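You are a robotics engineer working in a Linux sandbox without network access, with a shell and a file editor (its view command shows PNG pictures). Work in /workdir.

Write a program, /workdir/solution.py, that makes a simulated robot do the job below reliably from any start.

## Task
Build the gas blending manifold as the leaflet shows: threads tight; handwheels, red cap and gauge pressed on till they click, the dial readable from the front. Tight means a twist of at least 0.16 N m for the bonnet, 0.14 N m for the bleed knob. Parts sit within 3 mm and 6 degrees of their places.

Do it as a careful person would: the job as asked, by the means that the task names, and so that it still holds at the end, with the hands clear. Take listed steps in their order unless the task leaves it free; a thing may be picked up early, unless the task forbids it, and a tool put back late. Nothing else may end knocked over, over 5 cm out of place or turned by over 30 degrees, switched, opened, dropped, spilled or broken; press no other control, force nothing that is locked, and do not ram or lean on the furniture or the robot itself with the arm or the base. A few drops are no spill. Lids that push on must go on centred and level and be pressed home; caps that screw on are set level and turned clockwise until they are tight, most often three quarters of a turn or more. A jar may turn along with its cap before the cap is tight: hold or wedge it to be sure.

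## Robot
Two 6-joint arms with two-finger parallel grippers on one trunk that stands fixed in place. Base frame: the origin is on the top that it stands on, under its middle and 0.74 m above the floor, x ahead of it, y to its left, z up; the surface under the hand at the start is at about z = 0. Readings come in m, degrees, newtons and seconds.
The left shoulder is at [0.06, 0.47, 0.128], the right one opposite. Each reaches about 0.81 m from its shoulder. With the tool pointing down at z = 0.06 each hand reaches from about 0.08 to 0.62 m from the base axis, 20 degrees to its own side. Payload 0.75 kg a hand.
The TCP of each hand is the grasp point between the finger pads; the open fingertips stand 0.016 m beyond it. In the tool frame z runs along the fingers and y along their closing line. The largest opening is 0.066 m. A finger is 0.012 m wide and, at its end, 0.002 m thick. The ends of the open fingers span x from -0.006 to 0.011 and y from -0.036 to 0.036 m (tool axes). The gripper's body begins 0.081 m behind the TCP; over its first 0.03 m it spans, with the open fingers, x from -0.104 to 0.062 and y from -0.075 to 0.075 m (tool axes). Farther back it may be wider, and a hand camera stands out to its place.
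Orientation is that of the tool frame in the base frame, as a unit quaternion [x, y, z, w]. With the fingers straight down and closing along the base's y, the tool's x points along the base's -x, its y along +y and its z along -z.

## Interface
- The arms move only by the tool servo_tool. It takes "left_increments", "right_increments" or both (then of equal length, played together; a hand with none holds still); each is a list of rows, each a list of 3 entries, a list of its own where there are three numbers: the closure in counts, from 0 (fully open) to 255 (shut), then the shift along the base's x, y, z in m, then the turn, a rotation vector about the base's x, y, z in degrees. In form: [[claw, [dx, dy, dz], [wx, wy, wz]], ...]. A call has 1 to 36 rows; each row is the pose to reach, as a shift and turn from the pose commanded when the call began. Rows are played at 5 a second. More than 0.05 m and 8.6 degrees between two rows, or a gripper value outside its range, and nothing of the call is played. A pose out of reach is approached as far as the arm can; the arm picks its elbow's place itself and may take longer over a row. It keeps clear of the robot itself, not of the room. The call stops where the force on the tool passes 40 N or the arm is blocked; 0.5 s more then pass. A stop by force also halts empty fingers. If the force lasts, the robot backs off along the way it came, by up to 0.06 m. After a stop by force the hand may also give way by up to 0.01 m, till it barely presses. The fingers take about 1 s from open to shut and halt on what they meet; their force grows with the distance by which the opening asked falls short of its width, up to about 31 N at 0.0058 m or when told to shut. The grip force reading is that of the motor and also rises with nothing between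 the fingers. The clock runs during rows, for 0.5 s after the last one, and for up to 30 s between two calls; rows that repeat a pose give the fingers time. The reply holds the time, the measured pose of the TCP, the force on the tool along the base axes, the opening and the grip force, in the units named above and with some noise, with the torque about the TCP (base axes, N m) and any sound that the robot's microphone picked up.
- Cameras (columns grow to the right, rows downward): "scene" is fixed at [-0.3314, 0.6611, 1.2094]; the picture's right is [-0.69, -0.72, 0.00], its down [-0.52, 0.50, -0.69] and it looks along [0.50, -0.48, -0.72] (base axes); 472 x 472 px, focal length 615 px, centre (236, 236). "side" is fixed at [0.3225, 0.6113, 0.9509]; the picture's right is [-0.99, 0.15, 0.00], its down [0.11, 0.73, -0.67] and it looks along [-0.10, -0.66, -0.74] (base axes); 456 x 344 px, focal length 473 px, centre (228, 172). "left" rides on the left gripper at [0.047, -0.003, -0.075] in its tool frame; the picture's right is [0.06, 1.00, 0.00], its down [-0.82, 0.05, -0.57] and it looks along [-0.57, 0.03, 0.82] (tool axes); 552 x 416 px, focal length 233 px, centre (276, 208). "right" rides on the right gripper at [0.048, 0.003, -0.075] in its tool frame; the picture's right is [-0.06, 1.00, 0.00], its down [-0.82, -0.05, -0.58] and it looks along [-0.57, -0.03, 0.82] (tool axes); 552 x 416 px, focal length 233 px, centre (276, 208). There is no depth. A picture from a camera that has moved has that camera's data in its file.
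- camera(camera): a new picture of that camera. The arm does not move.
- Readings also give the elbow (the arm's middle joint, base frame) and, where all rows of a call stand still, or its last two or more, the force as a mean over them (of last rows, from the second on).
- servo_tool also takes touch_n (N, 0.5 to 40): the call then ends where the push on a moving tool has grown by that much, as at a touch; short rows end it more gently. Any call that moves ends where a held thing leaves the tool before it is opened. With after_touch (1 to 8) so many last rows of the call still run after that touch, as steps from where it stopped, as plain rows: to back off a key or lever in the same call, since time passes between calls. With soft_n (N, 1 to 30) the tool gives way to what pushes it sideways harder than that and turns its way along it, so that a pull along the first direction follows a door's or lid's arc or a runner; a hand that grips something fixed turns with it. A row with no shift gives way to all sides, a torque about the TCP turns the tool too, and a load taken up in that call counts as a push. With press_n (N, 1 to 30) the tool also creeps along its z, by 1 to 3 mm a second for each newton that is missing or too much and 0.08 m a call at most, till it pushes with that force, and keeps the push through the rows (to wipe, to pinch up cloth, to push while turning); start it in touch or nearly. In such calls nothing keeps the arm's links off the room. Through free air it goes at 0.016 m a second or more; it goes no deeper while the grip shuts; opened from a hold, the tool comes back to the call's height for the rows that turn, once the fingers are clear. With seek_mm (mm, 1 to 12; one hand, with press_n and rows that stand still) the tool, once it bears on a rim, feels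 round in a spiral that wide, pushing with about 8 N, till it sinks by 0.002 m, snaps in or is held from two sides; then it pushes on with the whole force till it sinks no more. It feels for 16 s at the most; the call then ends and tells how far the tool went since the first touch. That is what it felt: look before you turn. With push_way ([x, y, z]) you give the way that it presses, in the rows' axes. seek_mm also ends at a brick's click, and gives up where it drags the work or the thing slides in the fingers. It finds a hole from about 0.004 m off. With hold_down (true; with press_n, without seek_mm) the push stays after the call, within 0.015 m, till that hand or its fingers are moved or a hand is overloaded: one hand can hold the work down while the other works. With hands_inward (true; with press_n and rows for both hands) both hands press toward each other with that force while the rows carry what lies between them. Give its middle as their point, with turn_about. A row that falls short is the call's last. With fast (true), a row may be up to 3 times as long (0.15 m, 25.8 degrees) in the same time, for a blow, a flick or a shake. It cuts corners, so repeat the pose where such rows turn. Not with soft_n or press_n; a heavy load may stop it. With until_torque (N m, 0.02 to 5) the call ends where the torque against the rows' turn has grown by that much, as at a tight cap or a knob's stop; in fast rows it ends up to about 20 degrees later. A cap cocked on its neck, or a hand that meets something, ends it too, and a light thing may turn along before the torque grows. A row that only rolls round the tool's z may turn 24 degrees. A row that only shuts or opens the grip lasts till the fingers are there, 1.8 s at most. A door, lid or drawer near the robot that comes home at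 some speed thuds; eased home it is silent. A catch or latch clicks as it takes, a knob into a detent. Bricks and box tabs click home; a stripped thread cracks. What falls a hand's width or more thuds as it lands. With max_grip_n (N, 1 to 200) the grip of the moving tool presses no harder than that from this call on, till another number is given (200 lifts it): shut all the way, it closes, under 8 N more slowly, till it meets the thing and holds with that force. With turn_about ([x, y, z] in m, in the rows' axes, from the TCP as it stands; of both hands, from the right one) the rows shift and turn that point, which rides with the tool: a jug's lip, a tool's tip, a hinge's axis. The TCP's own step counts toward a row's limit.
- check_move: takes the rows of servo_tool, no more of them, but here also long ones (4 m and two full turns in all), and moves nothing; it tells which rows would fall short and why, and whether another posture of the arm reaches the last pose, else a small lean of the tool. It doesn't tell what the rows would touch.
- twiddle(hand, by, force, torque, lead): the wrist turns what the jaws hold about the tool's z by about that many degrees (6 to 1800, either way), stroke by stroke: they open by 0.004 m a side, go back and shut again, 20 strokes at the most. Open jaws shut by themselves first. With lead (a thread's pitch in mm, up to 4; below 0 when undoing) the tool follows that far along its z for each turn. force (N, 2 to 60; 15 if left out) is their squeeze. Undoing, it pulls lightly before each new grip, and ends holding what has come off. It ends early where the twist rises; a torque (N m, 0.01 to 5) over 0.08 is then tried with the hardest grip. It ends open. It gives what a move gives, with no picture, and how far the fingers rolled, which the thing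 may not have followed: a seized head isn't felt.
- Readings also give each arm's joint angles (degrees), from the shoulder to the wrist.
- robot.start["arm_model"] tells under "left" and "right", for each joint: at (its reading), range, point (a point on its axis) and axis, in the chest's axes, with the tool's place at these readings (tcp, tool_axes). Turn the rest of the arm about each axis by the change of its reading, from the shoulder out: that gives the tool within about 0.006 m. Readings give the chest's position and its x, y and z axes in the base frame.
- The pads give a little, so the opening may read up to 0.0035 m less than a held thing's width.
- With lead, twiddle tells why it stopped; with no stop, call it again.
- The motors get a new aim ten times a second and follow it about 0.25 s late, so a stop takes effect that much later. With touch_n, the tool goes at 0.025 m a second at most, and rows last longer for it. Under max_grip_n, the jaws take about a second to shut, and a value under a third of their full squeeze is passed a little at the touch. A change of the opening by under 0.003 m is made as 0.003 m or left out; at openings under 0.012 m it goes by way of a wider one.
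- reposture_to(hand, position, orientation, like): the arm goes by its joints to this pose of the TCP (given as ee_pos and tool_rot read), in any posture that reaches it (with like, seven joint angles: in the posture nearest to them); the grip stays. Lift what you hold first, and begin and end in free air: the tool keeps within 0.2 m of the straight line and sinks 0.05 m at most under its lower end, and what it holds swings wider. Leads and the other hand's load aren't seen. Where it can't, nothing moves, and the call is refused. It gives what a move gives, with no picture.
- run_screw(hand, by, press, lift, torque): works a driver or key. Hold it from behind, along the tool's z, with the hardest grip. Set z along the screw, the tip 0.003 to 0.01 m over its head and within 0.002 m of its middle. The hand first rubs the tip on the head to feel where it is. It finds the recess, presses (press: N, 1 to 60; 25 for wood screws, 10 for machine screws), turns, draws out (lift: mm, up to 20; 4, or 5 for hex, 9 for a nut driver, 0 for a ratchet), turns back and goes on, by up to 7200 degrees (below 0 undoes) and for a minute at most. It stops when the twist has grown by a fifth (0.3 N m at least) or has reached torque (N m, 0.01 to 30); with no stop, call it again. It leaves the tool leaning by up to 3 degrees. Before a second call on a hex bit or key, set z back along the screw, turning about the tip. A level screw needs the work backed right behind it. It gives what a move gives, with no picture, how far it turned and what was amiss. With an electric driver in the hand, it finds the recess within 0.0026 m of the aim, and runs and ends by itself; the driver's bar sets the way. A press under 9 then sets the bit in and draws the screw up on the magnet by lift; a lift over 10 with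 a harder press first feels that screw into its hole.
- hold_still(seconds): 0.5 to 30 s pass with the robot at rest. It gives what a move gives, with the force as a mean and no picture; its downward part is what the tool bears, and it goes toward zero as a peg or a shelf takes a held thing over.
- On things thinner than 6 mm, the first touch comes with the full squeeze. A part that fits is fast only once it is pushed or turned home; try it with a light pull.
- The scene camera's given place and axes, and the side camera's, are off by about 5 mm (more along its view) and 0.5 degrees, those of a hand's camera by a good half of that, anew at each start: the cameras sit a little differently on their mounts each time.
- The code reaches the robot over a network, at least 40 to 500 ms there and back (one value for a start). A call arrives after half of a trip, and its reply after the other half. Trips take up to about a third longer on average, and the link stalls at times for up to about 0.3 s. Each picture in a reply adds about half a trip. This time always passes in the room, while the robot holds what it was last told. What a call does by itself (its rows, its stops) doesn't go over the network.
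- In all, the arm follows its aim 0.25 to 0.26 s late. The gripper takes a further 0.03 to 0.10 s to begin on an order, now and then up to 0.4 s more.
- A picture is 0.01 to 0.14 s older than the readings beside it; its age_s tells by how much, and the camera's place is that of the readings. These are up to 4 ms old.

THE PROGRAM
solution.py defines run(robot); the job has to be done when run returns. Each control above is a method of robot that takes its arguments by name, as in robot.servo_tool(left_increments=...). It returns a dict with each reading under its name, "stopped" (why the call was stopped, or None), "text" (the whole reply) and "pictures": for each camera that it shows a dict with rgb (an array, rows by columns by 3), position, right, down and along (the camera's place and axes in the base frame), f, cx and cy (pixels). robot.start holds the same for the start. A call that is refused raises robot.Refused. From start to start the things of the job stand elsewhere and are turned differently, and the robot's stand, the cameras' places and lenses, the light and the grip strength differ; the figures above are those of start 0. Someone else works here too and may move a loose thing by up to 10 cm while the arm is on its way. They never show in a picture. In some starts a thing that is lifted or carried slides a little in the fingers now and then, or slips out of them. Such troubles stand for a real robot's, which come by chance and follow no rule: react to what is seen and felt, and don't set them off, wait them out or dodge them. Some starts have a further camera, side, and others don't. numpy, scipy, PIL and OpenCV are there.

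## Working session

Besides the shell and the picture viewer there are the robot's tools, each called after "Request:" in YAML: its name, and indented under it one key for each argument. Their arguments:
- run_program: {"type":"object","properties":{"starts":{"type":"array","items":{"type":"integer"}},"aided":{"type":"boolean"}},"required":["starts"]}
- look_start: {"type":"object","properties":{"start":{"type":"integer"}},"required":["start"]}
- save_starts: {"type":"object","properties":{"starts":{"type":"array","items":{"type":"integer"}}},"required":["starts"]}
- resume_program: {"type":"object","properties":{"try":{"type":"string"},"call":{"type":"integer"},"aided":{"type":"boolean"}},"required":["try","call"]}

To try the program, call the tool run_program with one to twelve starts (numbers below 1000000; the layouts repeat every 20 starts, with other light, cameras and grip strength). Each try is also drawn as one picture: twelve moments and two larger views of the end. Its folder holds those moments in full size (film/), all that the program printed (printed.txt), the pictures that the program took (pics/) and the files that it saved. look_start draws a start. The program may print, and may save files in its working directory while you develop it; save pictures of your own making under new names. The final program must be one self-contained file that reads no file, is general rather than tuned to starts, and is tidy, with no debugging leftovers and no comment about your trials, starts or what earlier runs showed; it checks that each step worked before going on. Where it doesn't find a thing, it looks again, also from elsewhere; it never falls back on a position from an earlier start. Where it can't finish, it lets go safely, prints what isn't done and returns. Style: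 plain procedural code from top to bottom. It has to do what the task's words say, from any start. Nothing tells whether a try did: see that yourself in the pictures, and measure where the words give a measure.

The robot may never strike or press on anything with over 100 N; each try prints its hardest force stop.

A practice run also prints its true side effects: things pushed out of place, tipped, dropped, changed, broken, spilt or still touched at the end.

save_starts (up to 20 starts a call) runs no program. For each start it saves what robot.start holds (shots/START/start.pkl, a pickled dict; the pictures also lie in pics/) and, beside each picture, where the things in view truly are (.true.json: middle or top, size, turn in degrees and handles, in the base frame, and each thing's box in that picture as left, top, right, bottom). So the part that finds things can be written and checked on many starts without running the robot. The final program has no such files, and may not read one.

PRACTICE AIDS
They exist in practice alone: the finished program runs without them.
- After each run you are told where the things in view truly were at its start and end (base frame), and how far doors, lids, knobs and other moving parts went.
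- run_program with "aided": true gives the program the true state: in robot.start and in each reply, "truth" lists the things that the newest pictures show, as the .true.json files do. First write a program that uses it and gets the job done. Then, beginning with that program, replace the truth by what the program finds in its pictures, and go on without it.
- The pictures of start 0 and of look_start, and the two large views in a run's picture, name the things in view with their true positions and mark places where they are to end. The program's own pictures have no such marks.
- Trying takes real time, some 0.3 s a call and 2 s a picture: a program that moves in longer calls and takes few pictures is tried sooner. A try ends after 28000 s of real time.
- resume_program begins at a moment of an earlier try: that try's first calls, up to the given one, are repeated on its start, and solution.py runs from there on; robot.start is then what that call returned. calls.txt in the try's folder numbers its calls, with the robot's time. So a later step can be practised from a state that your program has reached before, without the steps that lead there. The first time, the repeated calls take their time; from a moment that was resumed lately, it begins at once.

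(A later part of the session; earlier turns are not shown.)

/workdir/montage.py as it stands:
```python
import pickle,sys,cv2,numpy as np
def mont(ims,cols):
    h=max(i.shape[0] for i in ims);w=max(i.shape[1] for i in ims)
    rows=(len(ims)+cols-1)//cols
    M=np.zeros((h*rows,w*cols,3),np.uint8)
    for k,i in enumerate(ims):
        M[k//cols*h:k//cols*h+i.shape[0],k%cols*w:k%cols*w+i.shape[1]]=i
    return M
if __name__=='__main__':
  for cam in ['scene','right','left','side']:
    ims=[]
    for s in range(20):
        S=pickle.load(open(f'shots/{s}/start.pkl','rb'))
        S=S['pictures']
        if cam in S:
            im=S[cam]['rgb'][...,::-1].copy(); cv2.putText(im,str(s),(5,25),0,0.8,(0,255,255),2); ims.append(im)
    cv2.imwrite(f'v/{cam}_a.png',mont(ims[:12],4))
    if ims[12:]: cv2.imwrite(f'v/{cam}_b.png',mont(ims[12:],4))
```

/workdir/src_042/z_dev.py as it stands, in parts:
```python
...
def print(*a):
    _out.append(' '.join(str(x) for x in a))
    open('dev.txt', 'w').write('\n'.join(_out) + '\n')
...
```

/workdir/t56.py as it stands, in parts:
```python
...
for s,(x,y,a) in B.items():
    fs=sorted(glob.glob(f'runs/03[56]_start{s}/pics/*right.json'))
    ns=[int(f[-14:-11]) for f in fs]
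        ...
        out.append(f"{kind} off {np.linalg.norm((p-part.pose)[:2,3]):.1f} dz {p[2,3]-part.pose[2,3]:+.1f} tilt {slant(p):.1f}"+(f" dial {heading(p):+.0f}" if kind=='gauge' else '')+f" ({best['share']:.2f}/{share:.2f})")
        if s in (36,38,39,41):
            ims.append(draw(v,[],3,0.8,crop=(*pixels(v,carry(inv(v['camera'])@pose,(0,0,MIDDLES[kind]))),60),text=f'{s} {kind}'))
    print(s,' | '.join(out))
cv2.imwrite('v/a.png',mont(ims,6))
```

Request:
run_program:
  starts: [50,51,52,53]
  aided: false

```text
start 50: the program ran to its end; ended at 1177 s after 708 calls; force stops 0; side effects: none; picture: runs/042_start50/film.png
truly, at the start (base frame, m): manifold block middle [0.338, -0.253, 0.033], turned -94.0 degrees; valve seat middle [0.248, 0.1, 0.017], turned -90.0 degrees; valve stem middle [0.306, 0.1, 0.024], turned -90.0 degrees; stem packing middle [0.366, 0.1, 0.02], turned -90.0 degrees; valve seat middle [0.248, 0.045, 0.017], turned -90.0 degrees; valve stem middle [0.306, 0.045, 0.024], turned -90.0 degrees; stem packing middle [0.366, 0.045, 0.02], turned -90.0 degrees; valve seat middle [0.248, -0.01, 0.017], turned -90.0 degrees; valve stem middle [0.306, -0.01, 0.024], turned -90.0 degrees; stem packing middle [0.366, -0.01, 0.02], turned -90.0 degrees; bonnet middle [0.248, -0.473, 0.025], turned -90.0 degrees; black handwheel middle [0.312, -0.535, 0.018], turned -90.0 degrees; bonnet middle [0.248, -0.535, 0.025], turned -90.0 degrees; green handwheel middle [0.312, -0.597, 0.018], turned -90.0 degrees; bonnet middle [0.248, -0.597, 0.025], turned -90.0 degrees; orange handwheel middle [0.312, -0.473, 0.018], turned -90.0 degrees
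truly, at the end (base frame, m): manifold block middle [0.338, -0.253, 0.033], turned -94.0 degrees; valve stem middle [0.337, -0.267, 0.08], turned -129.0 degrees; valve stem middle [0.342, -0.205, 0.08], turned -129.0 degrees; bonnet middle [0.341, -0.205, 0.064], turned 49.0 degrees; black handwheel middle [0.342, -0.205, 0.093], turned -95.0 degrees; bonnet middle [0.337, -0.268, 0.064], turned 47.0 degrees; green handwheel middle [0.337, -0.267, 0.093], turned -95.0 degrees; bonnet middle [0.332, -0.331, 0.064], turned 46.0 degrees; orange handwheel middle [0.332, -0.331, 0.093], turned -95.0 degrees; bleed knob middle [0.345, -0.151, 0.058], turned -160.0 degrees; red outlet cap middle [0.348, -0.11, 0.062], turned -135.0 degrees; line gauge middle [0.328, -0.391, 0.074], turned -95.0 degrees; orange towel middle [0.247, 0.31, 0.019], its own corners [[0.218, 0.262, 0.003], [0.162, 0.346, 0.003], [0.197, 0.359, 0.04], [0.371, 0.226, 0.003]], 36% lying open; manifold leaflet middle [0.563, -0.288, 0.133], turned -91.0 degrees; valve parts board middle [0.322, 0.044, 0.01], turned -90.0 degrees; manifold parts board middle [0.32, -0.535, 0.008], turned -90.0 degrees
The manifold is built.

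start 51: the program ran to its end; ended at 1384 s after 710 calls; force stops 0; side effects: none; picture: runs/042_start51/film.png
truly, at the start (base frame, m): manifold block middle [0.296, -0.241, 0.033], turned -86.0 degrees; valve seat middle [0.248, 0.1, 0.017], turned -90.0 degrees; valve stem middle [0.306, 0.1, 0.024], turned -90.0 degrees; stem packing middle [0.366, 0.1, 0.02], turned -90.0 degrees; valve seat middle [0.248, 0.045, 0.017], turned -90.0 degrees; valve stem middle [0.306, 0.045, 0.024], turned -90.0 degrees; stem packing middle [0.366, 0.045, 0.02], turned -90.0 degrees; valve seat middle [0.248, -0.01, 0.017], turned -90.0 degrees; valve stem middle [0.306, -0.01, 0.024], turned -90.0 degrees; stem packing middle [0.366, -0.01, 0.02], turned -90.0 degrees; bonnet middle [0.248, -0.473, 0.025], turned -90.0 degrees; black handwheel middle [0.312, -0.535, 0.018], turned -90.0 degrees; bonnet middle [0.248, -0.535, 0.025], turned -90.0 degrees; green handwheel middle [0.312, -0.597, 0.018], turned -90.0 degrees; bonnet middle [0.248, -0.597, 0.025], turned -90.0 degrees; orange handwheel middle [0.312, -0.473, 0.018], turned -90.0 degrees
truly, at the end (base frame, m): manifold block middle [0.295, -0.241, 0.033], turned -86.0 degrees; valve seat middle [0.3, -0.319, 0.058], turned -127.0 degrees; valve stem middle [0.3, -0.319, 0.08], turned -123.0 degrees; stem packing middle [0.3, -0.319, 0.073], turned -117.0 degrees; valve seat middle [0.296, -0.257, 0.058], turned -126.0 degrees; valve stem middle [0.296, -0.256, 0.08], turned -121.0 degrees; stem packing middle [0.296, -0.256, 0.073], turned -116.0 degrees; valve seat middle [0.293, -0.193, 0.058], turned -123.0 degrees; valve stem middle [0.293, -0.193, 0.08], turned -118.0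 degrees; stem packing middle [0.293, -0.193, 0.073], turned -115.0 degrees; bonnet middle [0.292, -0.193, 0.064], turned 59.0 degrees; black handwheel middle [0.293, -0.193, 0.093], turned -85.0 degrees; bonnet middle [0.296, -0.256, 0.064], turned 57.0 degrees; green handwheel middle [0.296, -0.256, 0.093], turned -85.0 degrees; bonnet middle [0.3, -0.319, 0.064], turned 60.0 degrees; orange handwheel middle [0.3, -0.319, 0.093], turned -85.0 degrees
The manifold is built.

start 52: the program ran to its end; ended at 1459 s after 707 calls; force stops 0; side effects: none; picture: runs/042_start52/film.png
truly, at the start (base frame, m): manifold block middle [0.343, -0.242, 0.033], turned -84.0 degrees; valve seat middle [0.248, 0.1, 0.017], turned -90.0 degrees; valve stem middle [0.306, 0.1, 0.024], turned -90.0 degrees; stem packing middle [0.366, 0.1, 0.02], turned -90.0 degrees; valve seat middle [0.248, 0.045, 0.017], turned -90.0 degrees; valve stem middle [0.306, 0.045, 0.024], turned -90.0 degrees; stem packing middle [0.366, 0.045, 0.02], turned -90.0 degrees; valve seat middle [0.248, -0.01, 0.017], turned -90.0 degrees; valve stem middle [0.306, -0.01, 0.024], turned -90.0 degrees; stem packing middle [0.366, -0.01, 0.02], turned -90.0 degrees; bonnet middle [0.248, -0.473, 0.025], turned -90.0 degrees; black handwheel middle [0.312, -0.535, 0.018], turned -90.0 degrees; bonnet middle [0.248, -0.535, 0.025], turned -90.0 degrees; green handwheel middle [0.312, -0.597, 0.018], turned -90.0 degrees; bonnet middle [0.248, -0.597, 0.025], turned -90.0 degrees; orange handwheel middle [0.312, -0.473, 0.018], turned -90.0 degrees
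truly, at the end (base frame, m): manifold block middle [0.342, -0.242, 0.033], turned -83.0 degrees; valve seat middle [0.351, -0.319, 0.058], turned -124.0 degrees; valve stem middle [0.351, -0.319, 0.08], turned -122.0 degrees; stem packing middle [0.351, -0.319, 0.073], turned -114.0 degrees; valve seat middle [0.343, -0.257, 0.058], turned -124.0 degrees; valve stem middle [0.343, -0.257, 0.08], turned -119.0 degrees; valve seat middle [0.336, -0.194, 0.058], turned -122.0 degrees; valve stem middle [0.337, -0.194, 0.08], turned -119.0 degrees; bonnet middle [0.336, -0.194, 0.064], turned 62.0 degrees; black handwheel middle [0.337, -0.194, 0.093], turned -82.0 degrees; bonnet middle [0.344, -0.257, 0.064], turned 55.0 degrees; green handwheel middle [0.343, -0.257, 0.093], turned -83.0 degrees; bonnet middle [0.351, -0.319, 0.064], turned 60.0 degrees; orange handwheel middle [0.351, -0.319, 0.093], turned -83.0 degrees; bleed knob middle [0.33, -0.141, 0.058], turned -171.0 degrees; red outlet cap middle [0.325, -0.1, 0.062], turned -124.0 degrees
The manifold is built.

start 53: the program ran to its end; ended at 1176 s after 724 calls; force stops 0; side effects: none; picture: runs/042_start53/film.png
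truly, at the start (base frame, m): manifold block middle [0.329, -0.243, 0.033], turned -96.0 degrees; valve seat middle [0.248, 0.1, 0.017], turned -90.0 degrees; valve stem middle [0.306, 0.1, 0.024], turned -90.0 degrees; stem packing middle [0.366, 0.1, 0.02], turned -90.0 degrees; valve seat middle [0.248, 0.045, 0.017], turned -90.0 degrees; valve stem middle [0.306, 0.045, 0.024], turned -90.0 degrees; stem packing middle [0.366, 0.045, 0.02], turned -90.0 degrees; valve seat middle [0.248, -0.01, 0.017], turned -90.0 degrees; valve stem middle [0.306, -0.01, 0.024], turned -90.0 degrees; stem packing middle [0.366, -0.01, 0.02], turned -90.0 degrees; bonnet middle [0.248, -0.473, 0.025], turned -90.0 degrees; black handwheel middle [0.312, -0.535, 0.018], turned -90.0 degrees; bonnet middle [0.248, -0.535, 0.025], turned -90.0 degrees; green handwheel middle [0.312, -0.597, 0.018], turned -90.0 degrees; bonnet middle [0.248, -0.597, 0.025], turned -90.0 degrees; orange handwheel middle [0.312, -0.473, 0.018], turned -90.0 degrees
truly, at the end (base frame, m): manifold block middle [0.328, -0.244, 0.033], turned -96.0 degrees; valve seat middle [0.32, -0.321, 0.058], turned -139.0 degrees; valve stem middle [0.32, -0.322, 0.08], turned -133.0 degrees; stem packing middle [0.32, -0.321, 0.073], turned -127.0 degrees; valve seat middle [0.327, -0.259, 0.058], turned -136.0 degrees; valve stem middle [0.327, -0.259, 0.08], turned -134.0 degrees; stem packing middle [0.326, -0.259, 0.073], turned -120.0 degrees; valve seat middle [0.333, -0.196, 0.058], turned -137.0 degrees; valve stem middle [0.333, -0.196, 0.08], turned -137.0 degrees; stem packing middle [0.333, -0.195, 0.073], turned -132.0 degrees; bonnet middle [0.333, -0.196, 0.064], turned 43.0 degrees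; black handwheel middle [0.333, -0.196, 0.093], turned -104.0 degrees; bonnet middle [0.327, -0.259, 0.064], turned 47.0 degrees; green handwheel middle [0.327, -0.259, 0.093], turned -96.0 degrees; bonnet middle [0.32, -0.321, 0.064], turned 47.0 degrees; orange handwheel middle [0.32, -0.322, 0.093], turned -96.0 degrees
The manifold is built.
```

```bash
cd /workdir && sed -e 's/^B=.*/B={47:(322,-242,-6),48:(320,-238,-12),51:(295,-241,4),52:(342,-242,7),53:(328,-244,-6),50:(338,-253,-4)}/' -e 's/03\[56\]_start/0[34][29]_start/' -e 's/if s in (36,38,39,41)/if s!=50/' -e 's/mont(ims,6)/mont(ims,3)/' t56.py > t63.py && python t63.py && python - <<'E'
import cv2,glob,numpy as np
from montage import mont
ims=[]
for s in (44,47,48,51,52,53):
    f=glob.glob(f'runs/0[34][29]_start{s}/film.png')[0]; im=cv2.imread(f)[600:,:].copy()
    cv2.putText(im,str(s),(10,30),0,1,(0,255,255),2); ims.append(im[:, :1240])
cv2.imwrite('v/b.png',mont(ims,2))
E
cmp solution.py final_042.py && echo unchanged
```

```text
47 knob off 0.5 dz -1.6 tilt 0.9 (0.54/0.66) | cap off 0.2 dz -1.3 tilt 0.5 (0.59/0.70) | gauge off 0.7 dz -1.7 tilt 1.2 dial +1 (0.60/0.59)
48 knob off 0.4 dz +0.2 tilt 1.0 (0.62/0.76) | cap off 0.3 dz -0.9 tilt 0.2 (0.67/0.80) | gauge off 0.4 dz -2.1 tilt 0.8 dial +0 (0.67/0.71)
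51 knob off 0.3 dz -0.9 tilt 0.9 (0.61/0.75) | cap off 0.8 dz -2.9 tilt 0.6 (0.55/0.62) | gauge off 1.0 dz -0.9 tilt 1.4 dial +4 (0.39/0.32)
52 knob off 0.4 dz +0.5 tilt 1.2 (0.54/0.89) | cap off 0.2 dz -0.7 tilt 0.0 (0.63/0.78) | gauge off 0.5 dz -2.2 tilt 0.4 dial -1 (0.67/0.73)
53 knob off 0.6 dz +0.4 tilt 1.0 (0.61/0.74) | cap off 0.4 dz -0.6 tilt 0.5 (0.67/0.87) | gauge off 0.7 dz -2.0 tilt 0.4 dial -1 (0.71/0.75)
50 knob off 0.9 dz -1.8 tilt 1.8 (0.57/0.66) | cap off 0.4 dz -1.0 tilt 1.4 (0.50/0.74) | gauge off 0.2 dz -1.1 tilt 1.5 dial +0 (0.62/0.62)
unchanged
```

View /workdir/v/a.png

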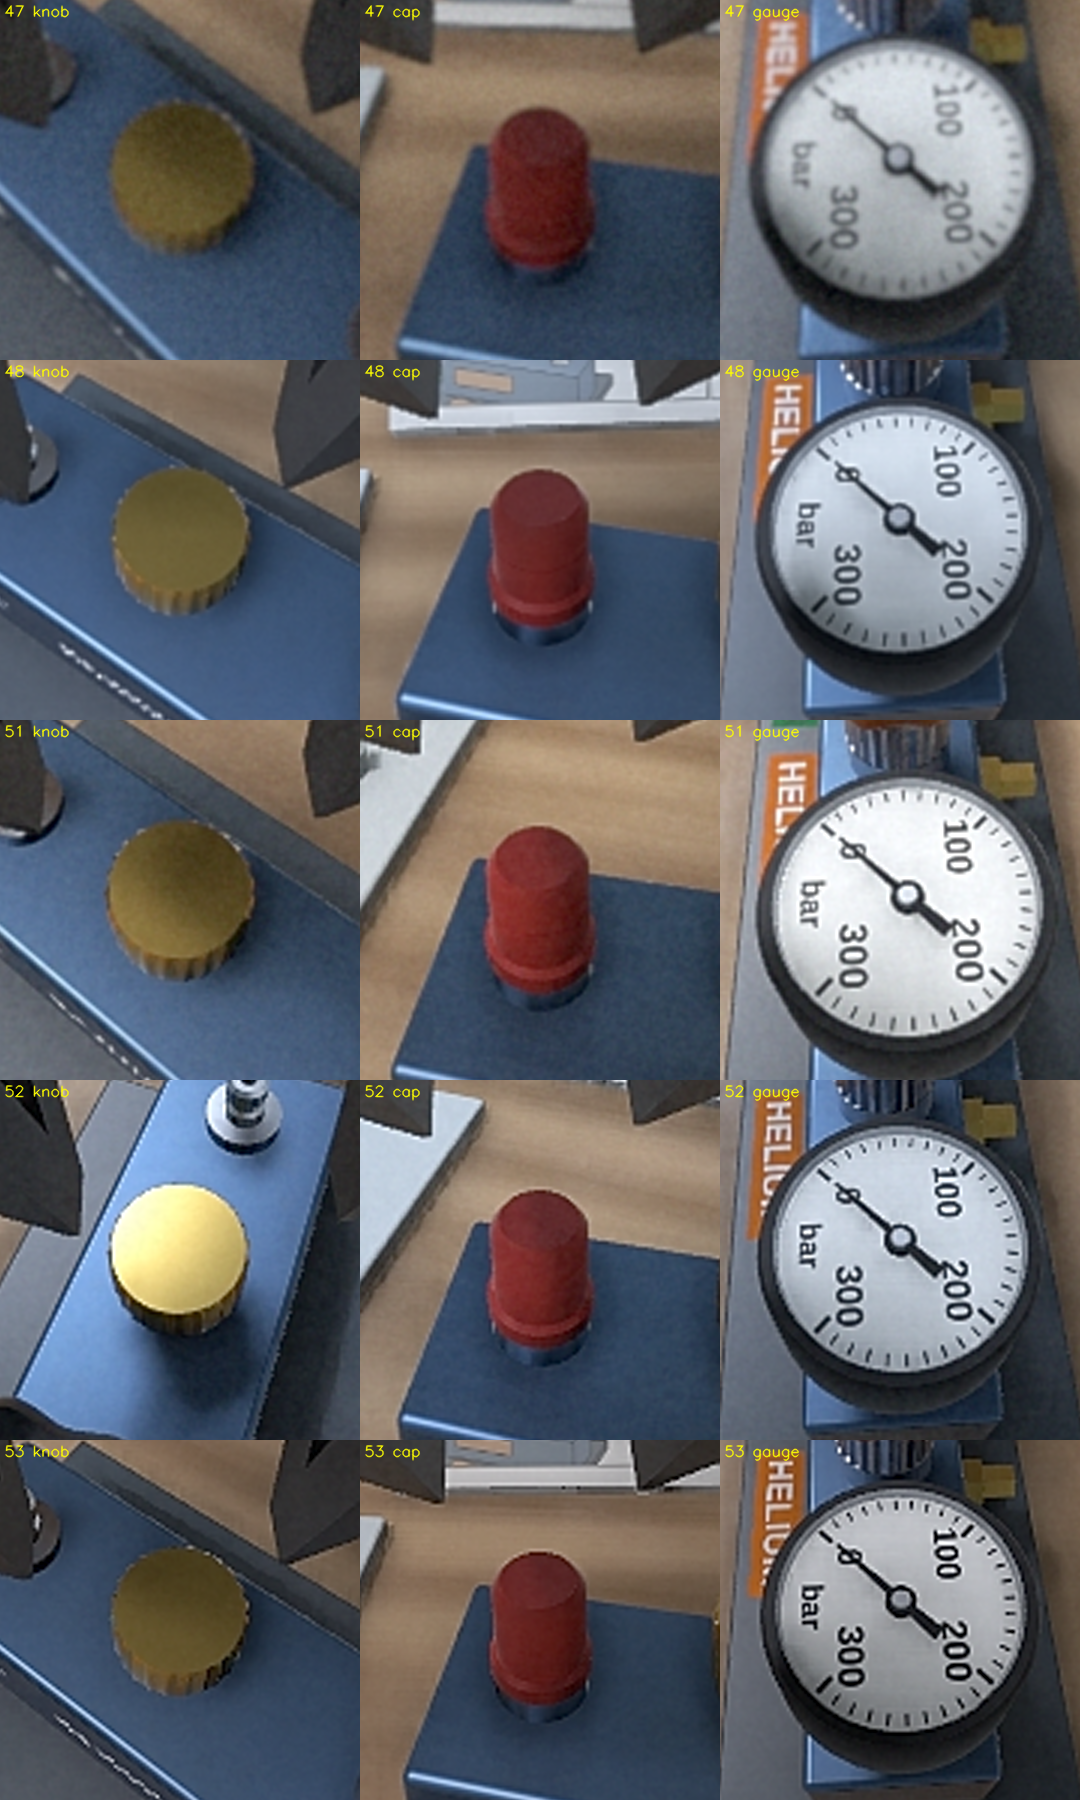

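View /workdir/v/b.png

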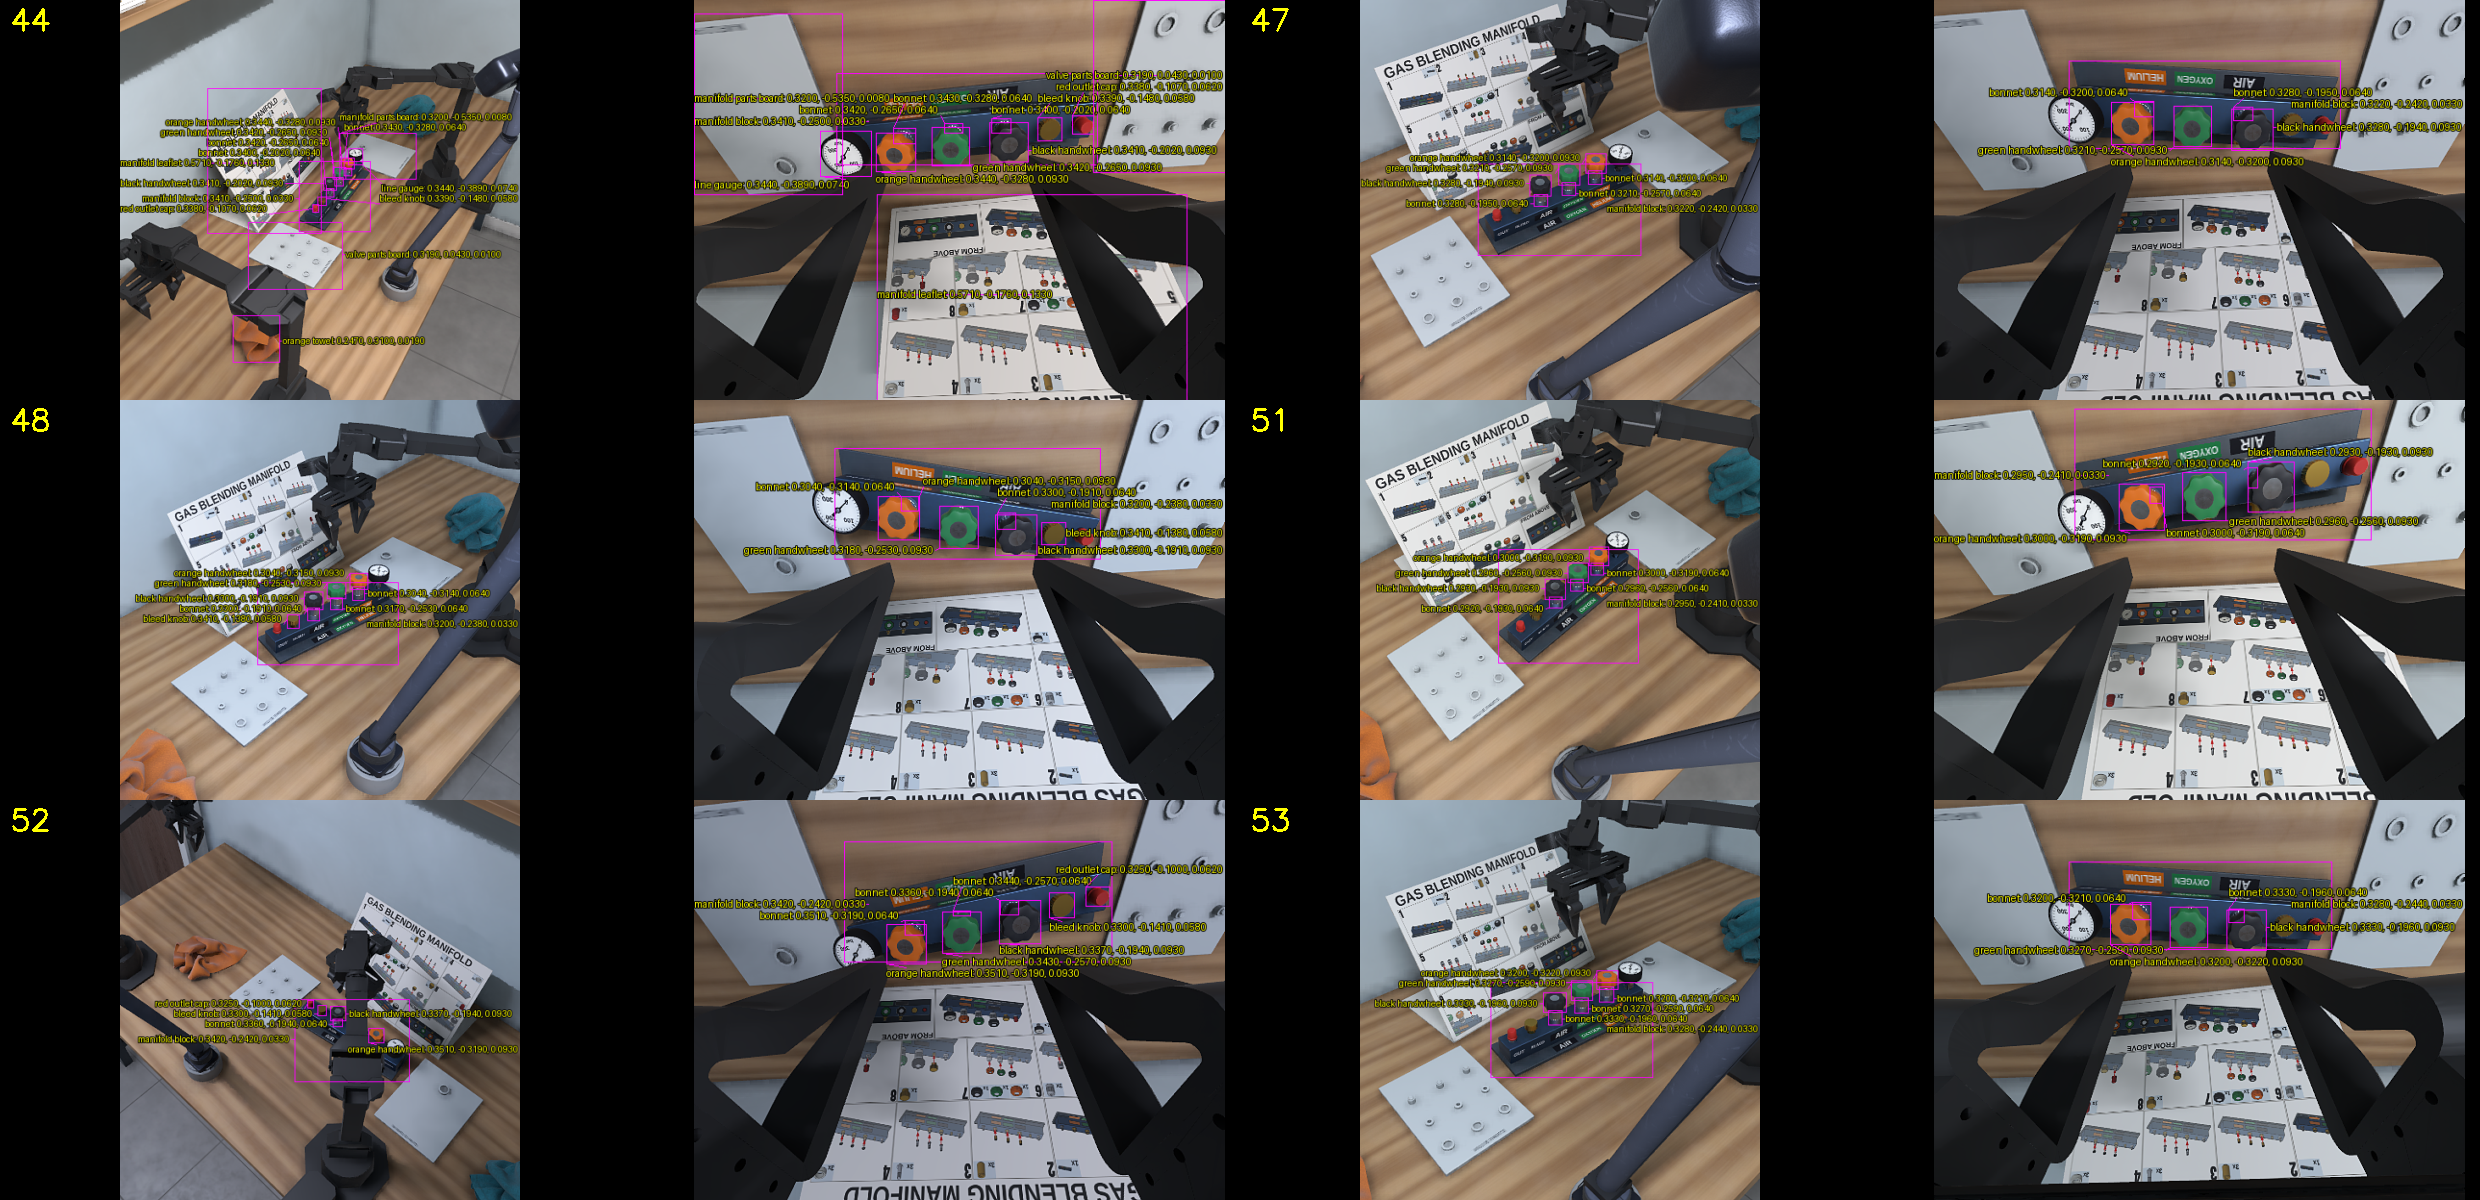

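```bash
cd /workdir && python - <<'E'
import cv2,glob
from montage import mont
fs=sorted(glob.glob('runs/039_start44/pics/*right.png'))
ns=[int(f[-13:-10]) for f in fs]
sel=[f for f,n in zip(fs,ns) if n>725]
print(len(sel))
ims=[]
for f in sel[:48]:
    im=cv2.resize(cv2.imread(f),None,fx=.45,fy=.45,interpolation=cv2.INTER_AREA)[::-1,::-1].copy(); cv2.putText(im,f[-13:-10],(4,16),0,.6,(0,255,255),1); ims.append(im)
cv2.imwrite('v/a.png',mont(ims,8))
E
```

```text
43
```

View /workdir/v/a.png

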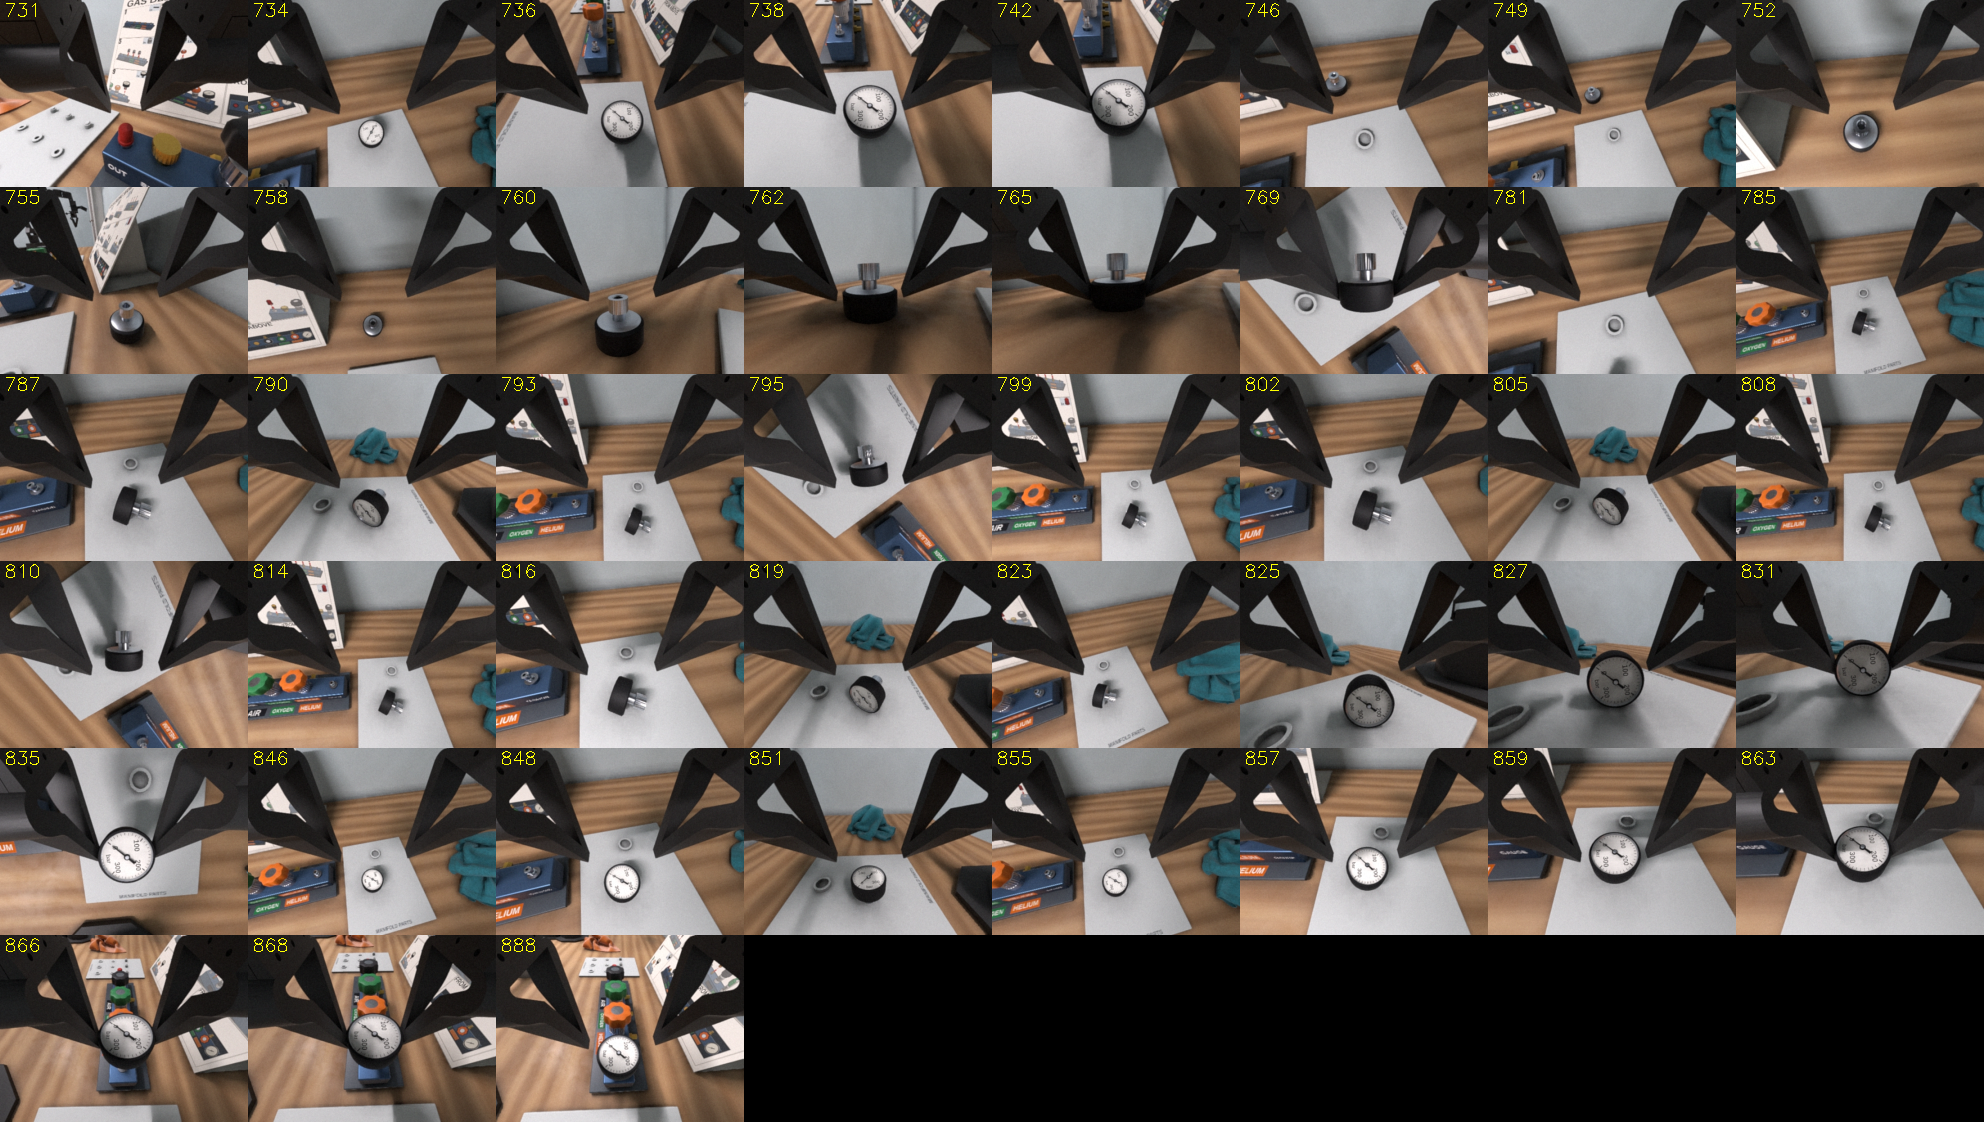

